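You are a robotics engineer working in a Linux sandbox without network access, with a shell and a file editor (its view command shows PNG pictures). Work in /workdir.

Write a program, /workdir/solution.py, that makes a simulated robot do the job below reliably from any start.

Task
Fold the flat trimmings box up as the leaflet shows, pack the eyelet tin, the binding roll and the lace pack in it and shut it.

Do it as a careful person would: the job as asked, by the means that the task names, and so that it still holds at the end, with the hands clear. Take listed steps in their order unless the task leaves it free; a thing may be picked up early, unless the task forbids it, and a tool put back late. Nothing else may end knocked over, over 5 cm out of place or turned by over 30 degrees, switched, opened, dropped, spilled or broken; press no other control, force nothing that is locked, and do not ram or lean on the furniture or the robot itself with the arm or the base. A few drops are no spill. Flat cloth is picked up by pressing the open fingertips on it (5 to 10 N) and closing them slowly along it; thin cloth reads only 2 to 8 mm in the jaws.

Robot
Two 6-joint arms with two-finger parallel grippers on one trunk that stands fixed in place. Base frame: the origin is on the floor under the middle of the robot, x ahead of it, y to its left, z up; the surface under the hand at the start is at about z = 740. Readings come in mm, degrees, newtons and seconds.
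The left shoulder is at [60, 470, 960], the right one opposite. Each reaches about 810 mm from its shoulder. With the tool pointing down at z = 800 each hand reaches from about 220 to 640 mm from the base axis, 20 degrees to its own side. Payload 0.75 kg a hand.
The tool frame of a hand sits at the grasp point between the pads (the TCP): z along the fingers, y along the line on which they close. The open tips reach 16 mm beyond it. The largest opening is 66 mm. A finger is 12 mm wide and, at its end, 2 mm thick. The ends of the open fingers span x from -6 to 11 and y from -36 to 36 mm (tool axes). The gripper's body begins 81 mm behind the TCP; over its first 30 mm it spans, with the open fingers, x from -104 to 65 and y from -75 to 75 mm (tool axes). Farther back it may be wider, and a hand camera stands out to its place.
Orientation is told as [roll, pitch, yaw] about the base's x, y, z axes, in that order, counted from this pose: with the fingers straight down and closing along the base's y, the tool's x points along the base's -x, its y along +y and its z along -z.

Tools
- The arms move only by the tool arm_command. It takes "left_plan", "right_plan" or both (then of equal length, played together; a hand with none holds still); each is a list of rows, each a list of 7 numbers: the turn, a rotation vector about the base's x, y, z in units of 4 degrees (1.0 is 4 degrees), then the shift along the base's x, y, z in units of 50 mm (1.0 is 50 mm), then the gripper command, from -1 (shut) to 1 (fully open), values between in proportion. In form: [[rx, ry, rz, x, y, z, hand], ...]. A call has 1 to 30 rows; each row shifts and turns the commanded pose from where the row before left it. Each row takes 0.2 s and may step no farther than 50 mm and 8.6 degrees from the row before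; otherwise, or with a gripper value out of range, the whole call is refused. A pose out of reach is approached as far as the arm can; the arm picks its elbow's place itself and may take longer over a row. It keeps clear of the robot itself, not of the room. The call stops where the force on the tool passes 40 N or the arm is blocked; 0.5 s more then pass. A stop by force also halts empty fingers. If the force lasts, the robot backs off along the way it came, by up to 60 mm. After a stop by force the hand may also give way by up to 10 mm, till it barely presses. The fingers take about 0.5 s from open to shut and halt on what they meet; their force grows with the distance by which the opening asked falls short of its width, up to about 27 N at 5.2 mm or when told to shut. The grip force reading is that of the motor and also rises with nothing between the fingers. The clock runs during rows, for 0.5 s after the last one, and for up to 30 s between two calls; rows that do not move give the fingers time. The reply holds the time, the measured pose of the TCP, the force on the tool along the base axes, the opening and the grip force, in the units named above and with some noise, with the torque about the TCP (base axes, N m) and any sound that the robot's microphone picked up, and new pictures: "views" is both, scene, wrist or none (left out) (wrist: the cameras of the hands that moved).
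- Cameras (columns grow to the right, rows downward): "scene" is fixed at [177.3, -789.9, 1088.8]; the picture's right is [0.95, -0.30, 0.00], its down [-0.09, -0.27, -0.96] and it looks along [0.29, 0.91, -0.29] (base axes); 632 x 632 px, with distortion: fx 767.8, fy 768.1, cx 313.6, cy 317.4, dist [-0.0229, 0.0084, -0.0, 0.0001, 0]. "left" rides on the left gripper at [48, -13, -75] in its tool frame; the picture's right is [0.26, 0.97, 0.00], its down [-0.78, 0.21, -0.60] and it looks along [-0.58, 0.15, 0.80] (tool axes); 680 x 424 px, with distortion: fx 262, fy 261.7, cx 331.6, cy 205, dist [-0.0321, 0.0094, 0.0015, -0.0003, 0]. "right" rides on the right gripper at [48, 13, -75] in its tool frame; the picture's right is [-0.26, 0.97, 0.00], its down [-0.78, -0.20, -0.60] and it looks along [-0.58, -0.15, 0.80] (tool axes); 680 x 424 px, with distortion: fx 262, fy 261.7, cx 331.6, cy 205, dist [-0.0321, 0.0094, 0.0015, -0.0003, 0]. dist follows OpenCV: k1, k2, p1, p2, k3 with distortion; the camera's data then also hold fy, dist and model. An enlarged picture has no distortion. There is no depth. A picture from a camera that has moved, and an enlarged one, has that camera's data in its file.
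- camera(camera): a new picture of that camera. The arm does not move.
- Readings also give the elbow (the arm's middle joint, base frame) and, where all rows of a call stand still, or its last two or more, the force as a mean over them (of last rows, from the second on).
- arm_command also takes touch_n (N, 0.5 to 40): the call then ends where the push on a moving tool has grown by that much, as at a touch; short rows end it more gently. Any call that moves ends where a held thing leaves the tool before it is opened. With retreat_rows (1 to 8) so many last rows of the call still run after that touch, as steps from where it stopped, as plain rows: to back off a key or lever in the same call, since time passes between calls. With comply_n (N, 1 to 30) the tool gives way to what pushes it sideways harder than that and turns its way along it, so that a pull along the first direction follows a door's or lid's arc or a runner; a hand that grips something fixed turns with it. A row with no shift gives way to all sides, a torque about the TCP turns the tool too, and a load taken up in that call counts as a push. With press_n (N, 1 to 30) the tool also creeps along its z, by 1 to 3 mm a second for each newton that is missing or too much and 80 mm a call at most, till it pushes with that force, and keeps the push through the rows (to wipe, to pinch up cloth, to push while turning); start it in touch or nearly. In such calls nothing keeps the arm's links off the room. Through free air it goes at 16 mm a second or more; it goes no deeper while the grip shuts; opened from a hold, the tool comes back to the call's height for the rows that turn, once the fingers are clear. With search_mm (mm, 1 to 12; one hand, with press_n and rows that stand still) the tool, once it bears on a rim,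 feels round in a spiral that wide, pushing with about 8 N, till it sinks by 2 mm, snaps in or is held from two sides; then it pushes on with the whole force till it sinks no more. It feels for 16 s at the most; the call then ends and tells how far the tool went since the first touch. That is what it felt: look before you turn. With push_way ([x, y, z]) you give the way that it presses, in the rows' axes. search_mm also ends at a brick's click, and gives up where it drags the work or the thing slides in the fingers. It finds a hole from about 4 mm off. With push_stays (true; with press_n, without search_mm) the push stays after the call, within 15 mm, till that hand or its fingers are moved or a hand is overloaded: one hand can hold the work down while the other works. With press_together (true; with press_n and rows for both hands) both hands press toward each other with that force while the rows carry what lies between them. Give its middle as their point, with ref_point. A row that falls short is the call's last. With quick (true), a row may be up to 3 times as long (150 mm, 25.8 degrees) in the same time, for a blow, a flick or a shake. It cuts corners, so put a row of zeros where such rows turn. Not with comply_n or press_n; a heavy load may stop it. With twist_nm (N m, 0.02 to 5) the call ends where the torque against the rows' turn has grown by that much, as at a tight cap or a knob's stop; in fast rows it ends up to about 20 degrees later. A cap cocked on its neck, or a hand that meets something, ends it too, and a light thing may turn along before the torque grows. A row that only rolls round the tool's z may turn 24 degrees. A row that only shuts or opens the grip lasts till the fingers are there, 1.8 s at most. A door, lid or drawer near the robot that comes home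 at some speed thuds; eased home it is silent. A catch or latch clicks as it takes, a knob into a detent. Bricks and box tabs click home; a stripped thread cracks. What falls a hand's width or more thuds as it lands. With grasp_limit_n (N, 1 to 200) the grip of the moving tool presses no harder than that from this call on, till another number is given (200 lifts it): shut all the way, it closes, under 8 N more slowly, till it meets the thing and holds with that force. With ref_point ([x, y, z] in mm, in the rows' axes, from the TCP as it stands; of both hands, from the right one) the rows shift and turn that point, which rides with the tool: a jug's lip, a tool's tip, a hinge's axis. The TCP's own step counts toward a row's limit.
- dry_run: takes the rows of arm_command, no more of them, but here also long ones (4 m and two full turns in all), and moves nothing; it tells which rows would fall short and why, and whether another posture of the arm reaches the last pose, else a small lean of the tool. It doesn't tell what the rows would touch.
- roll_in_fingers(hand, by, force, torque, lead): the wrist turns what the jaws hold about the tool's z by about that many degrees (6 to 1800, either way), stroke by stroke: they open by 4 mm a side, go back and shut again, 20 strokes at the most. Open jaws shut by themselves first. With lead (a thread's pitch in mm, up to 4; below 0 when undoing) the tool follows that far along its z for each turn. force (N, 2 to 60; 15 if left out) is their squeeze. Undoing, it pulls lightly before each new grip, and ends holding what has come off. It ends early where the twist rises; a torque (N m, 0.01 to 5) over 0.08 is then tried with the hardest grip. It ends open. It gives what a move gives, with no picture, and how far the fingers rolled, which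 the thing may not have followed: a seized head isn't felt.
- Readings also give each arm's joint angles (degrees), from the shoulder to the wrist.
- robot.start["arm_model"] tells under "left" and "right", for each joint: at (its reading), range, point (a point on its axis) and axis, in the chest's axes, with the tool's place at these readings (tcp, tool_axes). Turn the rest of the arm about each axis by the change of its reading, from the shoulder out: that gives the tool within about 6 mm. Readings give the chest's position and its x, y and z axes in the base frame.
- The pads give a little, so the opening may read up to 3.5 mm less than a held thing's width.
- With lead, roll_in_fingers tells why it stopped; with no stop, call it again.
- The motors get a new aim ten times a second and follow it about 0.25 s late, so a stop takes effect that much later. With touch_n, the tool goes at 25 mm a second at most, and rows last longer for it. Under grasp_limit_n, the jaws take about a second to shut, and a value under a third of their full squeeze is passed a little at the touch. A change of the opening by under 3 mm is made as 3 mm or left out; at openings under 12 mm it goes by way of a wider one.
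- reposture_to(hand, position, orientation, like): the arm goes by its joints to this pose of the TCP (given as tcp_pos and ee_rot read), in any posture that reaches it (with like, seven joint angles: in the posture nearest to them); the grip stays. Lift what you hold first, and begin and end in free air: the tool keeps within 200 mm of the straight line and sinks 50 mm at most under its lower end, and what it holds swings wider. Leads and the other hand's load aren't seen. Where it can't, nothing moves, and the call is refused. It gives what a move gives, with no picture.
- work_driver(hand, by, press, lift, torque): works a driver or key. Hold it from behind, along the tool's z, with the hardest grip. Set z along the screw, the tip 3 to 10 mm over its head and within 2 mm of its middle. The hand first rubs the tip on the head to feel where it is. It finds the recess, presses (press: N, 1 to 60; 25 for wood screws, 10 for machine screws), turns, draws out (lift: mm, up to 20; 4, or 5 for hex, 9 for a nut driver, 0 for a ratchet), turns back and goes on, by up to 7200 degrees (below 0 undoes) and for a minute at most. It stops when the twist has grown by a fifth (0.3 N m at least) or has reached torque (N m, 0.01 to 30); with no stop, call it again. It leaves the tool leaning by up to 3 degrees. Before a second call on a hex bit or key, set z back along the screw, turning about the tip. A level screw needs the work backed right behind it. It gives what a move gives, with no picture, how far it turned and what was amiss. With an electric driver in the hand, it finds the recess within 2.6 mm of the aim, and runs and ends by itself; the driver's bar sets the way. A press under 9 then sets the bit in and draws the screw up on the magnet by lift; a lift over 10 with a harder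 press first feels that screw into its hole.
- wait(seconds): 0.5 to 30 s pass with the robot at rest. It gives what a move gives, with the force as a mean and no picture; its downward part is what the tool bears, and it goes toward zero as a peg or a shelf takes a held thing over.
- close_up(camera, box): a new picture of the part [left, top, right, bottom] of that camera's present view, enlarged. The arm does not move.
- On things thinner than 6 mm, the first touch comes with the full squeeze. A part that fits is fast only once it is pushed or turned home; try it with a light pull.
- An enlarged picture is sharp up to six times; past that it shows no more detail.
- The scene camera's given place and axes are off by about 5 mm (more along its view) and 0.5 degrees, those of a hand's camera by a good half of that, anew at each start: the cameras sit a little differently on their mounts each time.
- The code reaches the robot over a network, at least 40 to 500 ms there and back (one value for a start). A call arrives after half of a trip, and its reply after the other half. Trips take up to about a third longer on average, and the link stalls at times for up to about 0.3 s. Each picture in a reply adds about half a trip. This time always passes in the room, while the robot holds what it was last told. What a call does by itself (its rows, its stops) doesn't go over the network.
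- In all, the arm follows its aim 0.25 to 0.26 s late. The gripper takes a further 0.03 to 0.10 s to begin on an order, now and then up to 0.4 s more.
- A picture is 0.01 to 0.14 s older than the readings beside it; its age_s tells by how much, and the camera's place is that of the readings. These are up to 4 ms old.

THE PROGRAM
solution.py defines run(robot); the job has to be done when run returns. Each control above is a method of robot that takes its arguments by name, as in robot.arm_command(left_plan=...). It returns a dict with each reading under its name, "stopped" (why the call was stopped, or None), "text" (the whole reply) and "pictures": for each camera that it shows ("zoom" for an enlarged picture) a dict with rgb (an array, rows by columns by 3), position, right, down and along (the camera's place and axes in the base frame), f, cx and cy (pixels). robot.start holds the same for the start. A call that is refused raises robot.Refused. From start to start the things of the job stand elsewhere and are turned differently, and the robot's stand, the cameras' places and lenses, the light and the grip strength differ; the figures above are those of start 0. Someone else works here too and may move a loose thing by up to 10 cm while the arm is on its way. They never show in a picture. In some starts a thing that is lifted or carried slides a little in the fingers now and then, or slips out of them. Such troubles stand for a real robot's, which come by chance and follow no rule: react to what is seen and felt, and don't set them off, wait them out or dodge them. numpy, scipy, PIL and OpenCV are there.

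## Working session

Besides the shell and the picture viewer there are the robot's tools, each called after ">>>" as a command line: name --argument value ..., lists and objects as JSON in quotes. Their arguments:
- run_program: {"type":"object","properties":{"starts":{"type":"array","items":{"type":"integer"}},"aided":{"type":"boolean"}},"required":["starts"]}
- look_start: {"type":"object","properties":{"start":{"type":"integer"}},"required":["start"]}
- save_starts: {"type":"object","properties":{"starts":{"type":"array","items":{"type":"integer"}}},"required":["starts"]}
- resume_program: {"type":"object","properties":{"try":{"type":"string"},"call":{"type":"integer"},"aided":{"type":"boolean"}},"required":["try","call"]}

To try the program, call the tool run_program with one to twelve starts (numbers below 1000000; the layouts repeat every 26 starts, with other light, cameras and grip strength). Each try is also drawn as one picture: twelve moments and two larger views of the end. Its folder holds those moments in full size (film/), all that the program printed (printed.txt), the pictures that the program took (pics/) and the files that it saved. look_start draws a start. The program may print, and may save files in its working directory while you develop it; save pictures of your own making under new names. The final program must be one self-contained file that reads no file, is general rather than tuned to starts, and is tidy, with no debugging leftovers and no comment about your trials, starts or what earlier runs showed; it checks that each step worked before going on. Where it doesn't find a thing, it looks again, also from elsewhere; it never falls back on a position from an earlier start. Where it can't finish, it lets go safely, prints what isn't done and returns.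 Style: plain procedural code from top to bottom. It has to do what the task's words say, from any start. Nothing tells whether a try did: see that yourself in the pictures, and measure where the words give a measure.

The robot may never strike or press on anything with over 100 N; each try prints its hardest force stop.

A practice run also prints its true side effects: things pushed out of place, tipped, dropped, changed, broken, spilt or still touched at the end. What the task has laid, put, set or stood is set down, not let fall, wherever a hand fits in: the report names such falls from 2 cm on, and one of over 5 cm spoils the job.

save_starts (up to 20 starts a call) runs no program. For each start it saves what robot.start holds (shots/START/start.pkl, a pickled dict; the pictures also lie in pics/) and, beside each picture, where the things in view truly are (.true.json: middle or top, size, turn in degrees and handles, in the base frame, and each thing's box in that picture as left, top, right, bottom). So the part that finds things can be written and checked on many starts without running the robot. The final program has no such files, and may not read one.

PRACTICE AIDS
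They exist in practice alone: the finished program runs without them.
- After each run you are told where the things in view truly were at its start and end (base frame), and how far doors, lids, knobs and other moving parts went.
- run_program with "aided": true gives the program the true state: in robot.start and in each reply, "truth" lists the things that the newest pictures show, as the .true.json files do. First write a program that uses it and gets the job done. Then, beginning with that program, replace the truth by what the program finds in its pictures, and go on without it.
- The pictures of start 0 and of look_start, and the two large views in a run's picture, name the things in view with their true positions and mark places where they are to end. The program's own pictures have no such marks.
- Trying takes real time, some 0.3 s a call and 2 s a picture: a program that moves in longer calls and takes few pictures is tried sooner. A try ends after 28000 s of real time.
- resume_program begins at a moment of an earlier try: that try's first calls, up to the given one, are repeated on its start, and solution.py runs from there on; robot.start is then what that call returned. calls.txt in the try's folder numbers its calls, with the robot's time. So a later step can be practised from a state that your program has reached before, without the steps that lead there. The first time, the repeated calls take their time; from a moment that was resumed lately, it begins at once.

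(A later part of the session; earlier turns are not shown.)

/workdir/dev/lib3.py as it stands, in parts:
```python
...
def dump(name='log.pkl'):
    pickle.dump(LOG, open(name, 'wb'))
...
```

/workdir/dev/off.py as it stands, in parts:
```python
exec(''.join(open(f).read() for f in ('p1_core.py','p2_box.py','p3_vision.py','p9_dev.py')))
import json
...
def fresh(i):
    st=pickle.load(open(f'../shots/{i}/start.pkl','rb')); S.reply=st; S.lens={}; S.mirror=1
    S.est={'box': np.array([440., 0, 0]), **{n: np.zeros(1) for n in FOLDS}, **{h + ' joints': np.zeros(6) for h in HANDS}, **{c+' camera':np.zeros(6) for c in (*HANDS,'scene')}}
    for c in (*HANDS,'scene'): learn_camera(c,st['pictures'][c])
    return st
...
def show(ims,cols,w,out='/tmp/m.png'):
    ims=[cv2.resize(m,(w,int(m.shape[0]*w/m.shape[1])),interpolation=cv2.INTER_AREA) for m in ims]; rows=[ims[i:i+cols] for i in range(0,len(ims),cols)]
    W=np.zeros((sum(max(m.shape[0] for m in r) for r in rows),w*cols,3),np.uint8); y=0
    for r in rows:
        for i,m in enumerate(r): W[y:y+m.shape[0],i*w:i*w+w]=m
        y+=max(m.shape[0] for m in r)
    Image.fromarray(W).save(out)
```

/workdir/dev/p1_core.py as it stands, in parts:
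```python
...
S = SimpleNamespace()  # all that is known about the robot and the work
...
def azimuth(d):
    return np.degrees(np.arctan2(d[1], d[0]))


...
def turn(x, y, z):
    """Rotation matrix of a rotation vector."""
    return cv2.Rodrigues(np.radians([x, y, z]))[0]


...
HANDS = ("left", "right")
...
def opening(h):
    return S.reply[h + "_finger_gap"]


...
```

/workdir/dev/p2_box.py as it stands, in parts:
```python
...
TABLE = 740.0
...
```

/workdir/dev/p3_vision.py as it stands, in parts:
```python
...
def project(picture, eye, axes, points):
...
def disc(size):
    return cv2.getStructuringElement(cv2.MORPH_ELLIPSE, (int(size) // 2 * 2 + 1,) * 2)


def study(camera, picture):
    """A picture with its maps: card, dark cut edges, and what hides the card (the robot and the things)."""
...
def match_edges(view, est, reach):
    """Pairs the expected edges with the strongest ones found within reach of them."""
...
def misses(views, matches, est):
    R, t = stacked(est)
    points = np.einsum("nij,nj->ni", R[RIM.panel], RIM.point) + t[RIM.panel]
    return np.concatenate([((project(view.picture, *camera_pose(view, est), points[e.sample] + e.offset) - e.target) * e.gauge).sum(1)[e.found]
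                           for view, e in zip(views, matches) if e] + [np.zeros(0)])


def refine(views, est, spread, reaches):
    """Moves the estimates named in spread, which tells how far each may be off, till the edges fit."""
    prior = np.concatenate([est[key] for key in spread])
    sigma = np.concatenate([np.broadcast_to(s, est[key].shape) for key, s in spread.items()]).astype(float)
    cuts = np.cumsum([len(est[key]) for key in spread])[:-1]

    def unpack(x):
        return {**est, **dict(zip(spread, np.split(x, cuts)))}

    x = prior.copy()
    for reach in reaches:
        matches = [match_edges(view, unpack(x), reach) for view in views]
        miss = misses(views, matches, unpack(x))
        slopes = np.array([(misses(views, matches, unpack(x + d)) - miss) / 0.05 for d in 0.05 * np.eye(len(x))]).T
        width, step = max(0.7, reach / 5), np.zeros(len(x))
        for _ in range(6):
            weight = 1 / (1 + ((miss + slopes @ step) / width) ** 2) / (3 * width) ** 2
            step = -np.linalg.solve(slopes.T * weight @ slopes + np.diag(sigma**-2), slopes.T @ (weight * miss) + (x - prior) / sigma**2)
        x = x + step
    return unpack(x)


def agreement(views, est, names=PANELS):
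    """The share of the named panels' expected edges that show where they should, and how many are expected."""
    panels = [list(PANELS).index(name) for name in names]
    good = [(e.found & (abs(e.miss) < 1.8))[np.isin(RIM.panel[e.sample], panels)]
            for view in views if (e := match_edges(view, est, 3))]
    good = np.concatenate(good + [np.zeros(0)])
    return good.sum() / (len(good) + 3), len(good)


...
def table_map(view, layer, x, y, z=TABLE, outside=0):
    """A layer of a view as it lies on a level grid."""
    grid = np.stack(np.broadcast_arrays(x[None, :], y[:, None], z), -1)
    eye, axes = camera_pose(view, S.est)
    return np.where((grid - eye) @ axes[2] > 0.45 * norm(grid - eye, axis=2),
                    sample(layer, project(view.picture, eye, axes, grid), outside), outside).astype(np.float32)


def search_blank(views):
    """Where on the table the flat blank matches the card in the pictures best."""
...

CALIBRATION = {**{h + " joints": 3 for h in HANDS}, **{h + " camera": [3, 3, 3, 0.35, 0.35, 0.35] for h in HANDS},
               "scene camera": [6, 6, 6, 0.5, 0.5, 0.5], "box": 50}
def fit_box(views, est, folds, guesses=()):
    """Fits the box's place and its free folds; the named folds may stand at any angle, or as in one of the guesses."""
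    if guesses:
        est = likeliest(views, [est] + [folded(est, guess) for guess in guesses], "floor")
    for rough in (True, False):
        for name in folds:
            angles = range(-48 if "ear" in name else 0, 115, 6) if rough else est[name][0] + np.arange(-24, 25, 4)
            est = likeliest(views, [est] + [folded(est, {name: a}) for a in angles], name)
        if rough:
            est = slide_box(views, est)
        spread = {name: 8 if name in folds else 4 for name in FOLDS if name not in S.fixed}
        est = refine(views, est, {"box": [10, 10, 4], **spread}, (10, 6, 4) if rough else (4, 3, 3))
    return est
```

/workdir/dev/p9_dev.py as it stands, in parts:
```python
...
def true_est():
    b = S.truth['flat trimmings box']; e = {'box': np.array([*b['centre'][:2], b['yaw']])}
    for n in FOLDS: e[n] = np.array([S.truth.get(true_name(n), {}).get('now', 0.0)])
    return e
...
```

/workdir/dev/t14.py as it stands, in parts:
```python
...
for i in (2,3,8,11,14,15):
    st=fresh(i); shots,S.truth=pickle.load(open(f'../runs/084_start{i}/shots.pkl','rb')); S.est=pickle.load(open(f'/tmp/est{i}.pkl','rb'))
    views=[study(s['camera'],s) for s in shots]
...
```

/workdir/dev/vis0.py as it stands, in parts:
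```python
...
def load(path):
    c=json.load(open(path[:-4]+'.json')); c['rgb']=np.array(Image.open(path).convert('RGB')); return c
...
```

View /tmp/m.png

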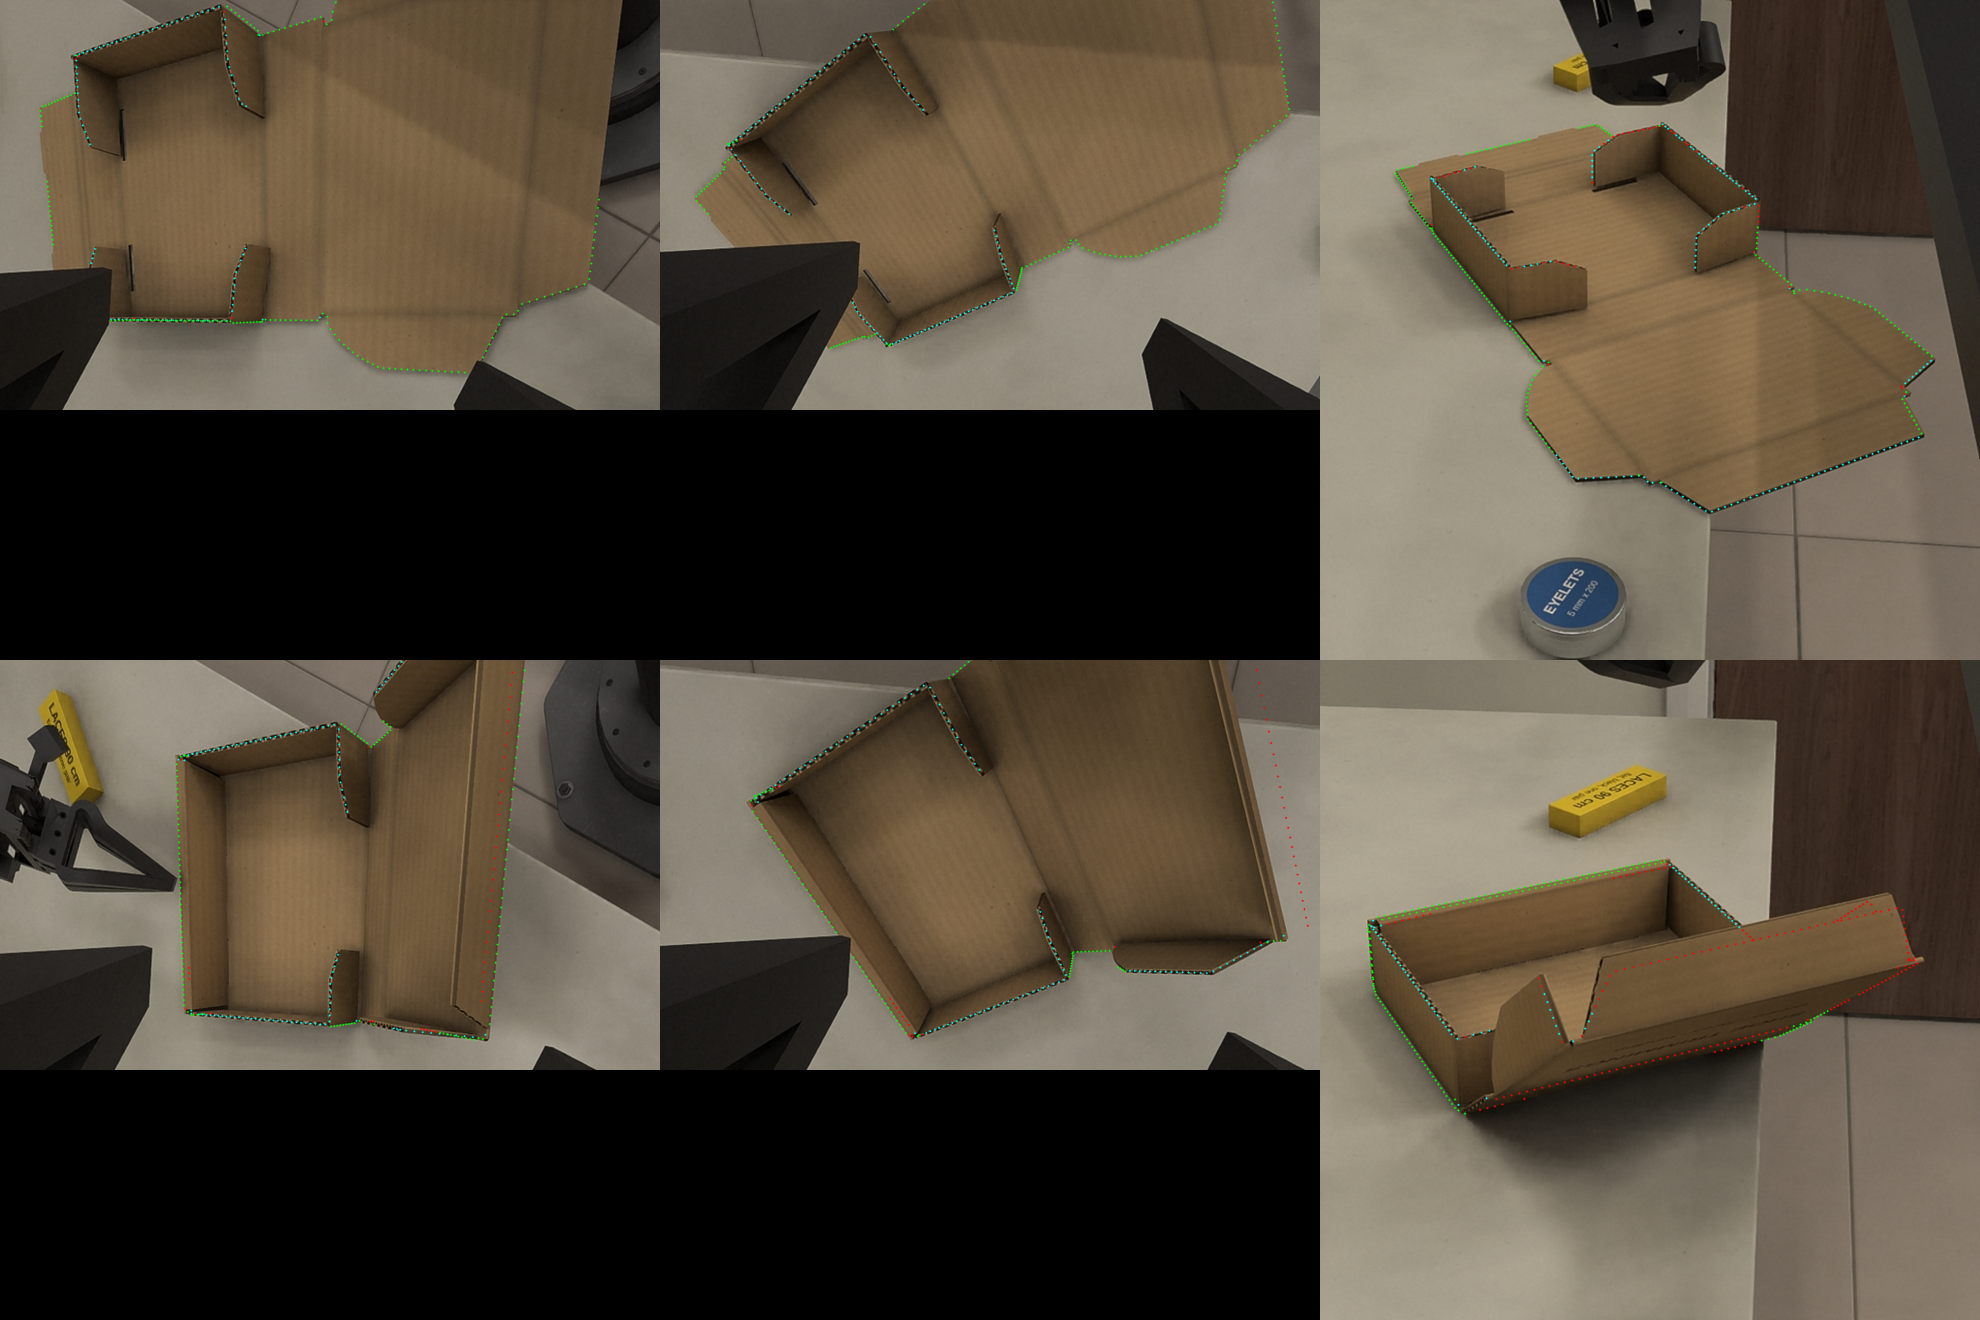

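```bash
cd /workdir/dev; cat > t16.py <<'E'
exec(open('off.py').read())
ims=[]
for i in (2,3,8,11,14,15):
    st=fresh(i); shots,S.truth=pickle.load(open(f'../runs/084_start{i}/shots.pkl','rb')); S.est=pickle.load(open(f'/tmp/est{i}.pkl','rb'))
    for h in HANDS:
        P=[s for s in shots if s['camera']==h]; m=np.percentile([p['rgb'] for p in P],75,axis=0).astype(np.uint8)
        L=S.lens[h]; e=S.est[h+' camera']; g=P[0]['last'][h+'_finger_gap']
        pts=np.array([(x,s*y,16.) for s in (1,-1) for x in (-3.5,8.5) for y in (g/2,g/2+2)])
        x0,y0=(230,90) if h=='left' else (220,90)
        im=cv2.resize((255*(m[y0:y0+110,x0:x0+230]/255)**0.6).astype(np.uint8),None,fx=4,fy=4,interpolation=cv2.INTER_CUBIC)
        for err,c in ((np.zeros(6),(255,0,0)),(e,(0,255,0))):
            for q in project(P[0],L.offset+err[:3],L.axes@turn(*err[3:]),pts): cv2.circle(im,(int((q[0]-x0+.5)*4),int((q[1]-y0+.5)*4)),3,c,-1)
        cv2.putText(im,f'{i} {h} {g} {e.round(1)}',(5,20),0,0.7,(0,0,255),2); ims.append(im)
show(ims[:8],2,920)
E
python3 t16.py
```

```text
(no output)
```

View /tmp/m.png

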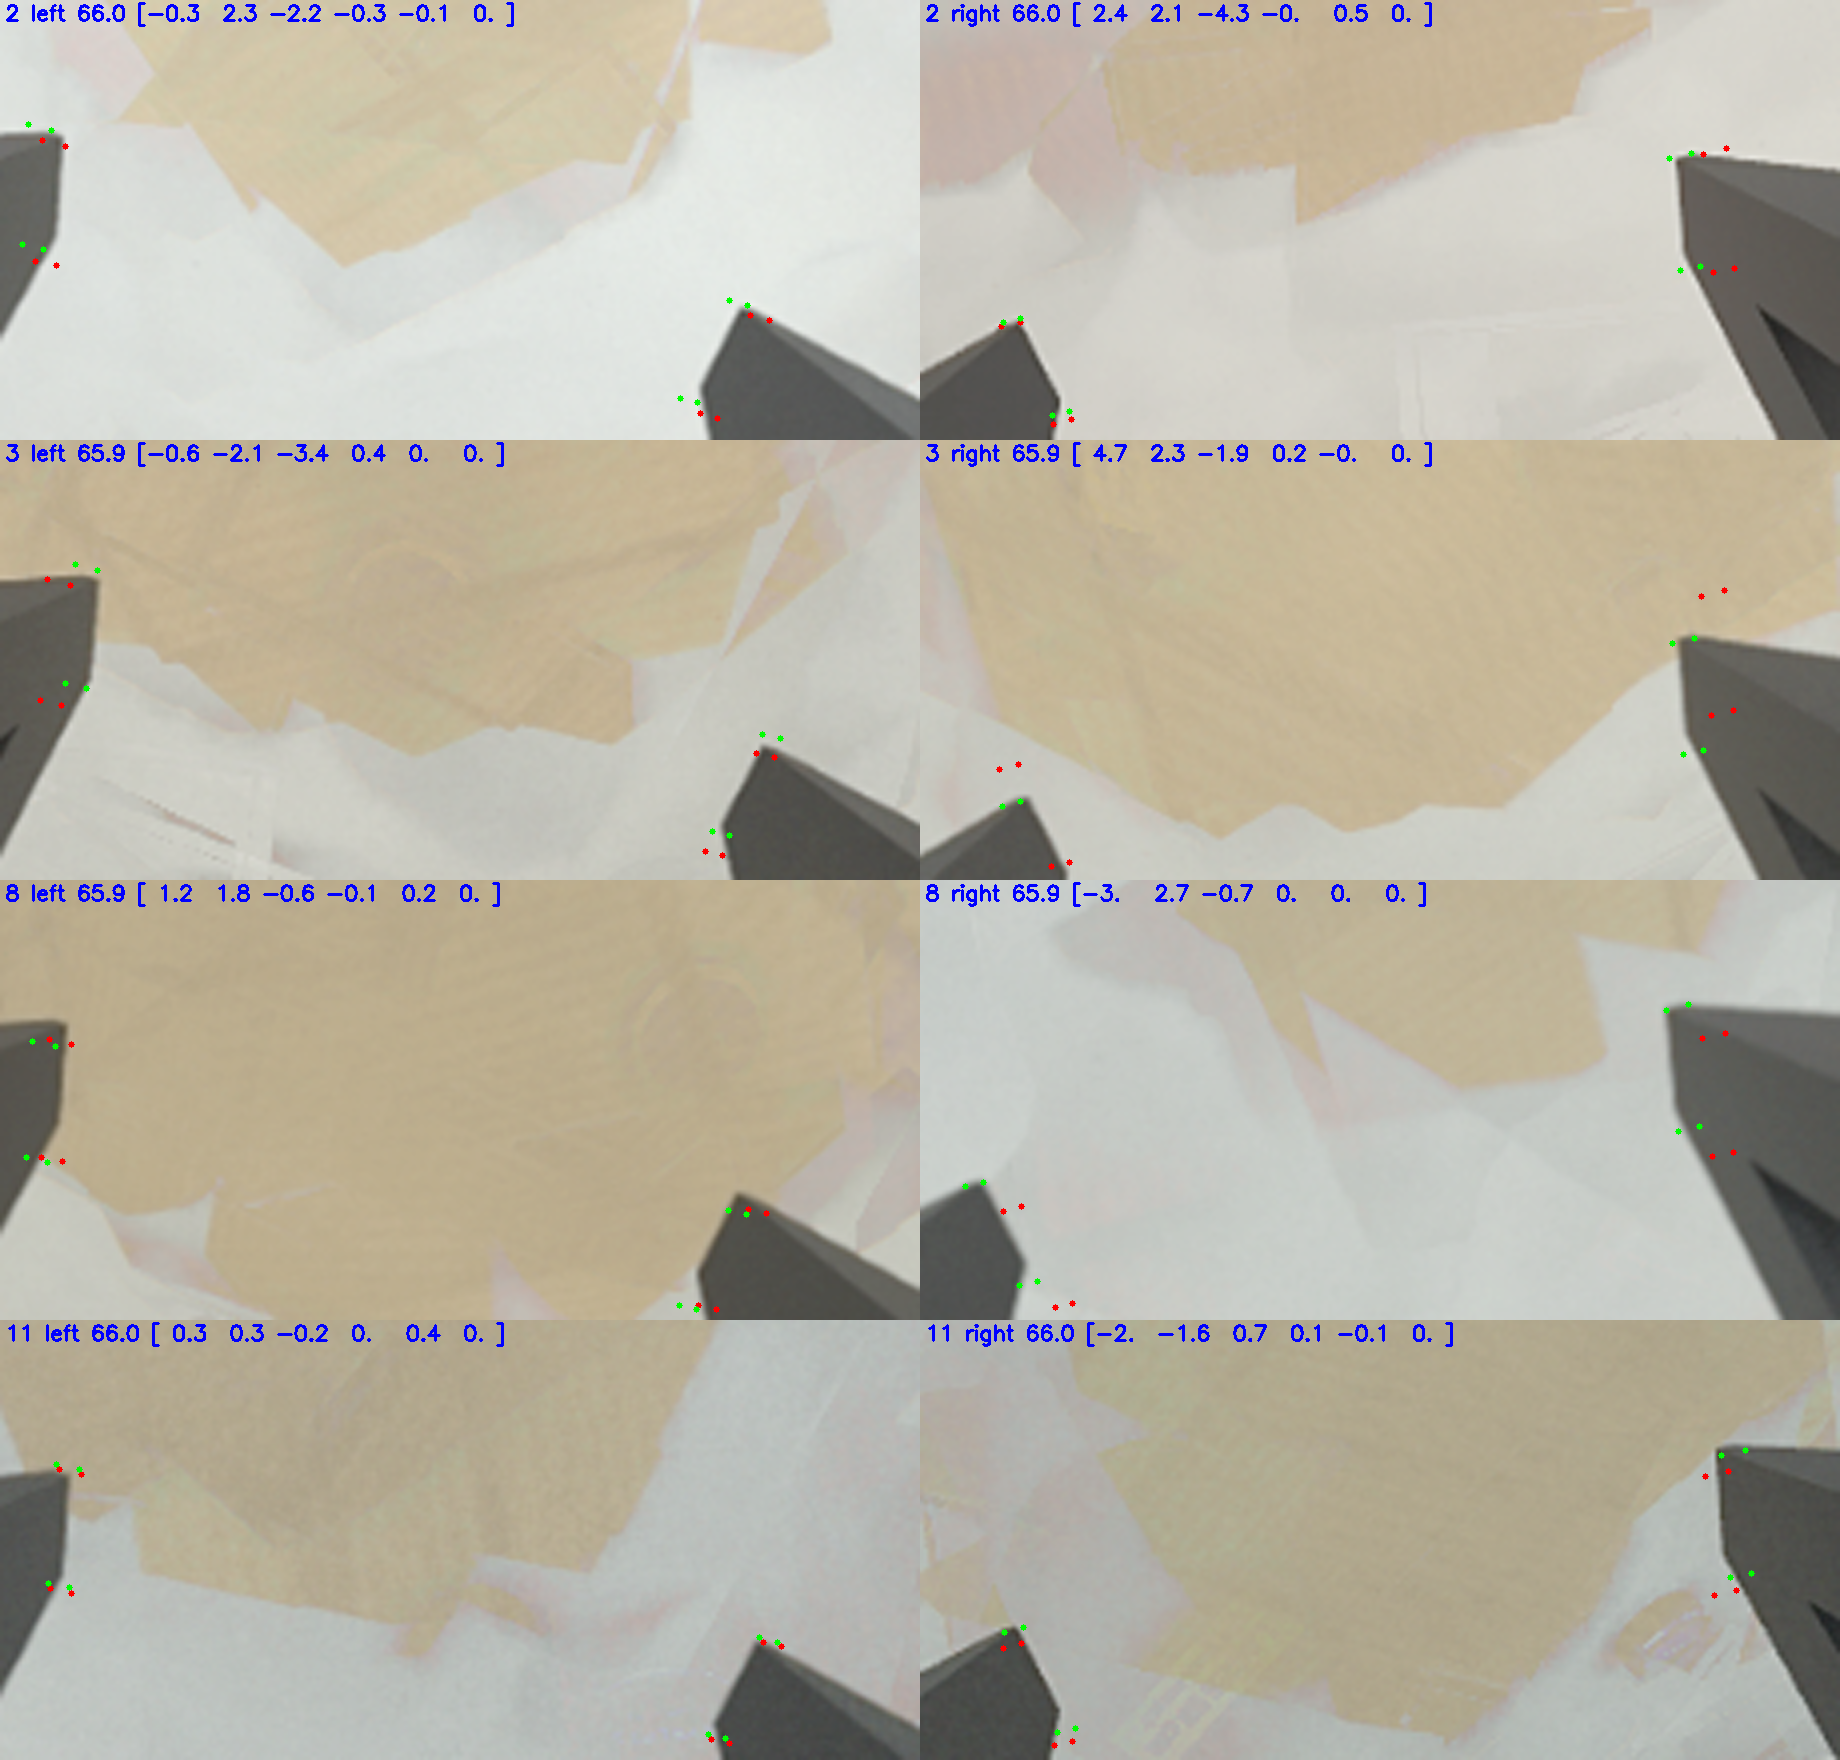

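```bash
cd /workdir/dev; python3 - <<'E'
s=open('p3_vision.py').read()
old=s[s.index("def refine"):s.index("def agreement")]
new='''def refine(views, est, spread, reaches, more=lambda est: np.zeros(0)):
    """Moves the estimates named in spread, which tells how far each may be off, till the edges fit and more is small."""
    prior = np.concatenate([est[key] for key in spread])
    sigma = np.concatenate([np.broadcast_to(s, est[key].shape) for key, s in spread.items()]).astype(float)
    cuts = np.cumsum([len(est[key]) for key in spread])[:-1]

    def unpack(x):
        return {**est, **dict(zip(spread, np.split(x, cuts)))}

    def residuals(x):
        return np.r_[more(unpack(x)), misses(views, matches, unpack(x))]

    x, sure = prior.copy(), len(more(est))
    for reach in reaches:
        matches = [match_edges(view, unpack(x), reach) for view in views]
        miss = residuals(x)
        slopes = np.array([(residuals(x + d) - miss) / 0.05 for d in 0.05 * np.eye(len(x))]).T
        width, step = max(0.7, reach / 5), np.zeros(len(x))
        for _ in range(6):
            weight = 1 / (1 + ((miss + slopes @ step) / width) ** 2) / (3 * width) ** 2
            weight[:sure] = 1
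            step = -np.linalg.solve(slopes.T * weight @ slopes + np.diag(sigma**-2), slopes.T @ (weight * miss) + (x - prior) / sigma**2)
        x = x + step
    return unpack(x)


'''
s=s.replace(old,new)
s=s.replace('''CALIBRATION = {''','''TIP_CORNERS = np.array([(-3, 33.5, 16), (-3, -33.5, 16)])


def own_picture(h, est, points):
    """Where points of a hand show in its own camera."""
    lens, error = S.lens[h], est[h + " camera"]
    return project(lens.picture, lens.offset + error[:3], lens.axes @ turn(*error[3:]), points)


def find_tip_corners(h, views):
    """The pixels of the open fingertips' far corners, which stay dark in all of a hand's pictures."""
    light = np.percentile([view.light for view in views if view.camera == h], 75, axis=0).astype(np.float32)
    dark = (np.argwhere(cv2.resize(light, None, fx=4, fy=4, interpolation=cv2.INTER_CUBIC) < 0.4)[:, ::-1] - 1.5) / 4
    corners = []
    for corner in TIP_CORNERS:
        here, past = own_picture(h, S.est, np.array([corner, corner - [1, np.sign(corner[1]), 0]]))
        near = dark[norm(dark - here, axis=1) < 35]
        corners.append(near[(near @ (past - here)).argmax()])
    return np.array(corners)


CALIBRATION = {''')
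s=s.replace('''    for rough in (True, False):
        for name in folds:
            angles = range(-48 if "ear" in name else 0, 115, 6) if rough else est[name][0] + np.arange(-24, 25, 4)
            est''','''    for rough in (True, False):
        for name in folds:
            angles = range(-48 if "ear" in name else 0, 115, 8 if rough else 4)
            est''')
open('p3_vision.py','w').write(s)
E
cat > t17.py <<'E'
exec(open('off.py').read())
np.set_printoptions(precision=2)
import sys
for i in (2,3,8,11,14,15):
    st=fresh(i); shots,S.truth=pickle.load(open(f'../runs/084_start{i}/shots.pkl','rb')); t=time.time()
    views=[study(s['camera'],s) for s in shots]; old=pickle.load(open(f'/tmp/est{i}.pkl','rb'))
    C={h:find_tip_corners(h,views) for h in HANDS}
    S.est['box']=search_blank([views[8],views[17],views[18]]); S.mirror=1 if abs(S.est['box'][2])<90 else -1
    more=lambda e: np.ravel([own_picture(h,e,TIP_CORNERS)-C[h] for h in HANDS])/0.7
    est=refine(views,S.est,CALIBRATION,(50,40,30,20,12,7,4,3,3),more)
    print(i,'old miss px',more(old)*.7,'new',more(est)*.7); print('    ',old['box']-true_est()['box'],est['box']-true_est()['box'],agreement(views,est)[0],agreement(views,old)[0])
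    for k in CALIBRATION: print('   ',k,est[k]) if k!='box' else 0
    pickle.dump(est,open(f'/tmp/estb{i}.pkl','wb'))
E
python3 t17.py
```

```text
2 old miss px [-11.48 -37.94  15.66 -33.52 -18.78 -33.55   8.51 -35.65] new [-0.17 -1.57  0.17  0.14 -0.66 -0.74  0.58 -0.97]
     [-0.97  2.39  0.48] [20.1  10.56  0.36] 0.48087308730873085 0.8782452999104745
    left joints [ 3.44 -3.32  2.25 -2.2   0.83  3.32]
    right joints [-1.22 -2.06  0.59  2.07 -2.62 -0.31]
    left camera [ 2.71  0.29 18.87  0.18  0.53  0.43]
    right camera [ 5.62  1.21 17.13 -0.09  1.23  0.11]
    scene camera [ 8.26  8.06  1.45 -0.12  0.09 -1.  ]
3 old miss px [ -9.05 -38.    17.96 -37.09 -14.46 -24.12   5.3  -26.12] new [-0.93 -0.78  0.61 -0.63 -1.33 -0.62  1.22 -1.25]
     [ 3.37  1.44 -0.17] [18.94 -1.07 -1.96] 0.5630841121495327 0.8889830508474577
    left joints [ 1.15 -1.59 -0.35 -0.01 -0.12 -1.21]
    right joints [-1.52 -1.78  0.5  -0.12 -0.52  0.46]
    left camera [ 4.53 -1.59 18.05  0.47  1.06 -0.18]
    right camera [ 7.38  1.16 12.84  0.28  0.44  0.08]
    scene camera [21.32  0.28  5.74 -0.3  -0.23  1.19]
8 old miss px [-11.05 -34.13  16.33 -28.41 -20.96 -39.    10.9  -34.19] new [-1.11 -1.76  0.73  0.39 -1.47 -2.15  0.73  1.48]
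     [ 0.85 -1.26 -0.01] [17.65 -6.99  0.46] 0.4934831460674157 0.8435465768799102
    left joints [-0.54 -1.52  0.13  3.73 -1.76  2.78]
    right joints [-0.62 -2.35  1.54 -3.09 -1.6  -1.09]
    left camera [ 3.01  1.18 18.88 -0.13  0.75  0.41]
    right camera [ 0.74  0.7  20.44 -0.03  0.6   1.37]
    scene camera [ 8.17  2.73 -1.35 -0.25  0.83 -0.87]
11 old miss px [ -8.03 -35.21  18.21 -30.61 -17.84 -31.63  10.77 -36.55] new [-1.03 -1.45  0.55 -0.17 -0.7   0.09  0.34 -1.53]
     [-1.67 -3.22 -0.63] [12.47 -3.22 -0.39] 0.5576964710976402 0.8984674329501916
    left joints [ 1.26 -2.51  2.1  -1.61 -1.94 -1.91]
    right joints [-3.07 -2.92  1.86  4.14  0.89 -4.8 ]
    left camera [ 3.46  1.53 18.87 -0.41  0.99  0.2 ]
    right camera [ 0.6  -0.75 20.68 -0.06  0.53 -0.37]
    scene camera [ 9.98 -1.43  6.63 -0.03 -0.18  0.02]
14 old miss px [ -6.97 -32.03  16.09 -26.82 -18.39 -32.79  11.17 -37.6 ] new [-0.55 -1.81  0.45  0.32 -1.18  0.09  1.06 -1.57]
     [ 0.55  0.36 -0.22] [12.65  1.45 -1.08] 0.5399626323437824 0.8724406224406225
    left joints [-0.34 -1.96  1.11  3.9  -1.57  3.9 ]
    right joints [-1.15 -2.82  1.92  0.54 -1.65 -3.41]
    left camera [ 6.46  0.16 14.97  0.01  0.58  0.46]
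    right camera [ 1.75 -0.99 20.49  0.05  1.09 -0.26]
    scene camera [-1.23  4.7   3.41 -0.34  0.51  0.79]
15 old miss px [ -9.98 -35.02  16.36 -34.69 -19.95 -31.12   9.06 -34.02] new [-0.73 -0.54  1.1  -1.06 -0.81 -0.68  0.59 -0.73]
     [0.61 3.73 0.59] [15.66  4.18  1.24] 0.5229198348902889 0.8560493302147565
    left joints [ 0.62 -1.74  1.01  1.98 -0.11  0.39]
    right joints [-0.72 -2.2   1.31  0.44 -1.69  2.06]
    left camera [ 2.46  0.2  19.84 -0.17  0.94 -0.36]
    right camera [ 1.43 -1.33 20.63  0.43  0.94  0.1 ]
    scene camera [ 0.71  9.32  1.38 -0.38  0.38 -0.48]
```

```bash
cd /workdir/dev; sed -i 's/TIP_CORNERS = np.array(\[(-3, 33.5, 16), (-3, -33.5, 16)\])/TIP_CORNERS = np.array([(8.3, 33.5, 16), (8.3, -33.5, 16)])/; s/corner - \[1, np.sign(corner\[1\]), 0\]/corner + [1, -np.sign(corner[1]), 0]/; s/open fingertips. far corners/open fingertips'"'"' corners/' p3_vision.py; python3 t17.py
```

```text
2 old miss px [-2.65 -2.03 -3.51 -2.36 -0.79 -0.85  0.17 -0.82] new [-0.35 -0.48 -0.45 -0.37 -0.36 -0.15  0.23 -0.22]
     [-0.97  2.39  0.48] [-0.72  2.54  0.46] 0.8734318996415771 0.8782452999104745
    left joints [ 1.59 -0.46  0.49 -2.48  1.91  0.71]
    right joints [-0.25 -0.27  0.43  2.3  -1.8   0.82]
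    left camera [ 0.19  0.72 -1.96 -0.04  0.01  0.06]
    right camera [ 2.63  1.98 -3.92 -0.01  0.5   0.05]
    scene camera [-6.43  2.66  2.82 -0.13 -0.04 -0.75]
3 old miss px [ 0.79 -3.11 -1.08 -2.94 -1.01  0.49 -2.35  0.79] new [ 0.31 -0.69 -0.63 -0.49  0.    0.06 -0.76  0.31]
     [ 3.37  1.44 -0.17] [ 3.1   1.13 -0.18] 0.889124443502226 0.8889830508474577
    left joints [ 0.15  0.34 -0.82 -0.34  0.69 -3.59]
    right joints [ 0.1   0.32 -0.92 -0.25  0.62  0.65]
    left camera [ 0.59 -2.52 -3.11  0.39  0.2   0.19]
    right camera [ 4.95  1.7  -2.37  0.25  0.02  0.01]
    scene camera [ 1.82 -4.97 -0.23  0.17 -0.26  0.43]
8 old miss px [-1.81  4.39 -3.89  5.25  0.52 -0.84 -0.26 -0.58] new [-0.08  0.7  -0.88  0.95  0.24 -0.18 -0.22 -0.05]
     [ 0.85 -1.26 -0.01] [ 0.5  -0.8  -0.03] 0.835058505850585 0.8435465768799102
    left joints [-1.4   0.14 -0.16  3.63 -0.88  1.96]
    right joints [ 0.93  0.02  0.06 -2.88 -0.64 -0.2 ]
    left camera [-0.49  0.82 -2.16  0.   -0.1   0.2 ]
    right camera [-2.74  2.86 -0.73  0.01  0.08  0.04]
    scene camera [-1.92 10.35 -1.55 -0.24  0.81 -0.38]
11 old miss px [ 0.84 -1.29  1.92 -2.04  2.32  1.25  1.59  0.3 ] new [ 0.05 -0.08  0.44 -0.42  0.41  0.32  0.28 -0.17]
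     [-1.67 -3.22 -0.63] [-1.56 -3.47 -0.59] 0.8957002979991485 0.8984674329501916
    left joints [ 0.52 -0.35  0.54 -2.06 -0.69 -2.56]
    right joints [-2.19 -0.44  0.38  4.48  1.87 -3.18]
    left camera [ 0.93  0.84  0.41 -0.02  0.44 -0.12]
    right camera [-2.38 -0.75  0.39  0.04 -0.11 -0.16]
    scene camera [ 2.82 -0.37  3.75  0.13 -0.3   0.3 ]
14 old miss px [1.11 0.47 0.53 1.23 1.98 1.07 0.24 2.25] new [ 0.48  0.09  0.12  0.43  0.56 -0.01 -0.2   0.63]
     [ 0.55  0.36 -0.22] [ 0.16  0.24 -0.22] 0.868625050999592 0.8724406224406225
    left joints [-1.4   0.5  -0.62  3.72 -0.24  2.28]
    right joints [-0.28 -0.19  0.22  0.62 -0.35 -2.82]
    left camera [ 3.94  0.16 -4.   -0.03 -0.09  0.12]
    right camera [-1.63 -1.27 -0.82  0.04  0.26  0.16]
    scene camera [-2.66 -2.61  4.03 -0.3   0.53  0.05]
15 old miss px [-1.14 -2.95 -2.34 -3.68 -0.13  1.49 -0.48  1.4 ] new [-0.02 -0.35 -0.58 -0.53 -0.04  0.2  -0.15  0.21]
     [0.61 3.73 0.59] [0.6  3.26 0.62] 0.8574771325249947 0.8560493302147565
    left joints [-0.48  0.42 -0.46  1.94  1.09  0.3 ]
    right joints [ 0.03 -0.13  0.02  0.87 -0.54  2.78]
    left camera [-0.84 -0.65  1.19 -0.09  0.18 -0.01]
    right camera [-1.32 -0.14  0.81  0.16  0.3  -0.04]
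    scene camera [-4.79 10.17  1.56 -0.39  0.36  0.13]
```

```bash
cd /workdir/dev; cat > p4_look.py <<'E'
# ---------------------------------------------------------------- the table and the things

PACK, TIN, ROLL = "lace pack", "eyelet tin", "binding roll"
THING_HEIGHT = 17
WIDTH = {PACK: 28, TIN: 51, ROLL: 50}
PACK_LENGTH = 90
COLOURED_AREA = {PACK: 2520, TIN: 1400, ROLL: 2000}


def find_table(views):
    """The x of the table's front edge and the y of its right and left ends."""
    x, y = np.arange(140, 640, 2.0), np.arange(-680, 680, 2.0)
    maps = np.array([table_map(view, np.where(view.light < 0.25, np.nan, view.light), x, y, outside=np.nan) for view in views])

    def sharpest(maps, places, low, high):
        steps = np.ma.masked_invalid(maps[..., 4:] - maps[..., :-4])
        rise = abs(np.ma.median(np.ma.median(steps, axis=0), axis=0).filled(0))
        return places[2:-2][np.argmax(ndimage.uniform_filter1d(rise, 3) * (places[2:-2] > low) * (places[2:-2] < high))]

    front = sharpest(maps[:, abs(y) < 330], x, 170, 400)
    top = maps[:, :, x > front].transpose(0, 2, 1)
    return front, sharpest(top, y, -660, -260), sharpest(top, y, 260, 660)


def coloured(view, name):
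    if name == PACK:
        return (view.warmth > 0.7) & (view.green > 0.26)
    if name == ROLL:
        return (view.warmth > 0.35) & (view.green < -0.16)
    return (view.warmth < -0.3) & (view.light > 0.3)


def sight(view, name, base=0, least=0.75):
    """Where a thing that stands at this height over the table shows in a view: x, y and the turn of its long axis."""
    cell = 1.5
    x, y = np.arange(S.front, 800, cell), np.arange(*S.ends, cell)
    layer, footprint = coloured(view, name).astype(np.float32), True
    for z in [THING_HEIGHT] if name == TIN else [0, THING_HEIGHT]:
        patch = cv2.morphologyEx((table_map(view, layer, x, y, TABLE + base + z) > 0.5).astype(np.uint8), cv2.MORPH_CLOSE, disc(7))
        outlines = cv2.findContours(patch, cv2.RETR_EXTERNAL, cv2.CHAIN_APPROX_SIMPLE)[0]
        if not outlines:
            return None
        footprint = footprint & cv2.fillConvexPoly(0 * patch, cv2.convexHull(max(outlines, key=cv2.contourArea)), 1)
    points = np.argwhere(footprint)[:, ::-1] * cell + [x[0], y[0]]
    S.ratio = len(points) * cell**2 / COLOURED_AREA[name]  #dev
    if not least < len(points) * cell**2 / COLOURED_AREA[name] < 1.35:
        return None
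    return np.r_[points.mean(0), azimuth(np.linalg.eigh(np.cov(points.T))[1][:, 1])]


def locate(views, name, **options):
    """The sighting of a thing that agrees best with the others, or None."""
    sightings = [found for view in views if (found := sight(view, name, **options)) is not None]
    return min(sightings, key=lambda a: sum(norm(a[:2] - b[:2]) for b in sightings), default=None)
E
sed -i "s/'p3_vision.py','p9_dev.py'/'p3_vision.py','p4_look.py','p9_dev.py'/" off.py
cat > t18.py <<'E'
exec(open('off.py').read())
np.set_printoptions(precision=1)
for i in (2,3,8,11,14,15):
    st=fresh(i); shots,S.truth=pickle.load(open(f'../runs/084_start{i}/shots.pkl','rb')); S.est=pickle.load(open(f'/tmp/estb{i}.pkl','rb'))
    views=[study(s['camera'],s) for s in shots]; t=time.time()
    S.front,*S.ends=find_table(views); print(i,S.front,S.ends,round(time.time()-t,1))
    for n in (PACK,TIN,ROLL):
        T=S.truth[n]; out=[]; t=time.time()
        for k,v in enumerate(views):
            S.ratio=0; f=sight(v,n)
            if f is not None: out.append('%d:%.2f(%.0f,%.0f%s)'%(k,S.ratio,*(f[:2]-T['centre'][:2]),',%.0f'%((f[2]-T['yaw']+90)%180-90) if n==PACK else ''))
            elif S.ratio>0.2: out.append('%d:[%.2f]'%(k,S.ratio))
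        print('   ',n,round(time.time()-t,1),*out)
E
python3 t18.py
```

```text
2 214.0 [np.float64(-476.0), np.float64(384.0)] 1.0
    lace pack 0.9 2:0.94(4,0,1) 3:[0.59] 6:[0.56] 8:[0.54] 9:0.99(2,4,0) 10:0.92(2,3,0) 11:0.87(-1,2,4) 13:0.87(2,3,0) 14:[0.54] 16:[0.26] 17:1.01(3,4,-0) 18:[0.73]
    eyelet tin 0.5 0:1.15(-3,7) 4:[0.45] 5:1.24(-1,9) 7:1.16(-2,7) 8:1.18(-2,7) 11:1.21(-2,6) 12:1.25(-3,8) 14:1.19(-2,7) 15:1.29(-2,9) 16:1.24(-3,8) 17:1.26(-3,7)
    binding roll 0.9 0:1.01(-5,4) 1:0.91(-3,7) 2:0.94(-4,5) 4:0.85(-4,5) 5:[0.56] 8:1.05(-4,4) 11:0.87(-2,4) 12:[0.64] 18:[0.26]
3 268.0 [np.float64(-430.0), np.float64(432.0)] 0.7
    lace pack 0.8 2:0.89(3,0,1) 3:0.76(1,-0,-0) 6:[0.59] 8:[0.31] 9:1.00(4,0,1) 10:0.91(2,-1,0) 11:0.80(-3,2,0) 13:0.83(3,-1,-0) 14:[0.67] 17:0.95(1,0,-1) 18:0.80(4,-1,1)
    eyelet tin 0.4 0:1.13(4,0) 1:1.19(5,2) 4:1.22(5,3) 5:1.24(6,3) 7:1.13(3,1) 11:1.21(4,0) 15:1.17(5,1) 17:1.23(5,3) 18:1.17(5,1)
    binding roll 0.7 0:1.02(4,1) 1:0.93(3,4) 2:0.91(4,1) 4:0.83(4,2) 5:0.86(3,2) 8:1.02(2,2) 11:0.80(4,-2) 18:0.89(3,2)
8 314.0 [np.float64(-330.0), np.float64(528.0)] 0.6
    lace pack 0.7 3:0.85(1,-2,0) 5:0.83(0,-5,1) 6:[0.72] 7:0.87(1,-2,0) 9:0.85(0,-3,-1) 14:[0.67] 15:[0.39] 16:[0.50] 17:0.86(-0,-3,-0) 18:[0.71]
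    eyelet tin 0.5 0:1.10(1,0) 1:1.16(1,-1) 4:1.20(0,-4) 5:[0.26] 12:[0.45] 15:1.12(1,6) 17:1.18(1,3) 18:1.17(1,-1)
    binding roll 0.7 0:0.98(2,1) 1:0.85(2,-0) 2:[0.42] 4:[0.59] 5:[0.69] 8:0.96(2,2) 11:[0.30] 18:0.87(1,1)
11 264.0 [np.float64(-434.0), np.float64(426.0)] 0.7
    lace pack 0.8 2:[0.54] 6:[0.64] 8:0.82(-3,-4,-0) 9:0.98(-5,-4,-1) 10:0.99(-3,-5,-0) 13:0.93(-4,-5,-0) 14:0.92(-4,-5,-2) 17:[0.44]
    eyelet tin 0.5 1:1.12(-0,-1) 2:0.90(4,-0) 4:1.12(1,-2) 5:1.15(0,-1) 7:1.09(-0,-2) 8:1.08(-0,-2) 11:[0.59] 12:1.26(0,-1) 15:1.23(1,-1) 18:1.17(0,-3)
    binding roll 0.8 0:0.89(1,-3) 1:0.85(2,-3) 4:[0.28] 18:0.86(1,-3)
14 316.0 [np.float64(-480.0), np.float64(380.0)] 0.8
    lace pack 0.8 2:0.91(-0,-2,-1) 3:[0.40] 6:[0.67] 8:0.82(-0,-2,-0) 9:0.93(1,-2,-1) 10:0.83(1,-2,-1) 13:0.79(-0,-2,0) 14:[0.40] 17:[0.29] 18:0.92(0,-0,-1)
    eyelet tin 0.5 0:1.15(3,-1) 1:1.21(3,0) 4:1.22(3,0) 5:1.29(3,0) 7:[0.50] 8:0.81(6,-5) 11:[0.71] 12:1.20(4,2) 15:1.25(3,3) 16:1.25(3,2) 17:1.26(3,1) 18:1.25(3,1)
    binding roll 0.9 0:0.96(3,-1) 1:0.94(3,1) 2:0.97(3,-0) 4:0.92(2,-0) 5:0.90(2,-1) 6:0.94(2,-2) 7:0.98(2,-1) 8:0.94(3,-1) 9:[0.28] 11:0.88(3,0) 14:0.92(3,0) 17:0.76(2,-1)
15 314.0 [np.float64(-478.0), np.float64(384.0)] 0.7
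    lace pack 0.8 2:0.94(1,-1,1) 3:[0.54] 6:[0.73] 8:0.87(3,2,1) 9:1.00(2,2,0) 10:0.92(2,1,0) 11:0.85(-2,-1,4) 13:0.84(1,1,-1) 16:[0.38] 17:0.84(-4,-3,6) 18:0.75(1,-1,1)
    eyelet tin 0.5 0:1.11(-0,3) 1:1.20(-1,4) 2:1.15(0,4) 4:1.24(-0,4) 5:[1.46] 7:[0.21] 8:1.11(-2,4) 11:[1.66] 12:1.21(-1,6) 15:1.23(-2,5) 18:1.17(-1,3)
    binding roll 0.8 0:0.91(1,4) 1:[0.31] 4:[0.69] 5:[0.60] 8:0.93(-0,4) 12:[0.29] 17:[0.24] 18:0.89(-0,5)
```

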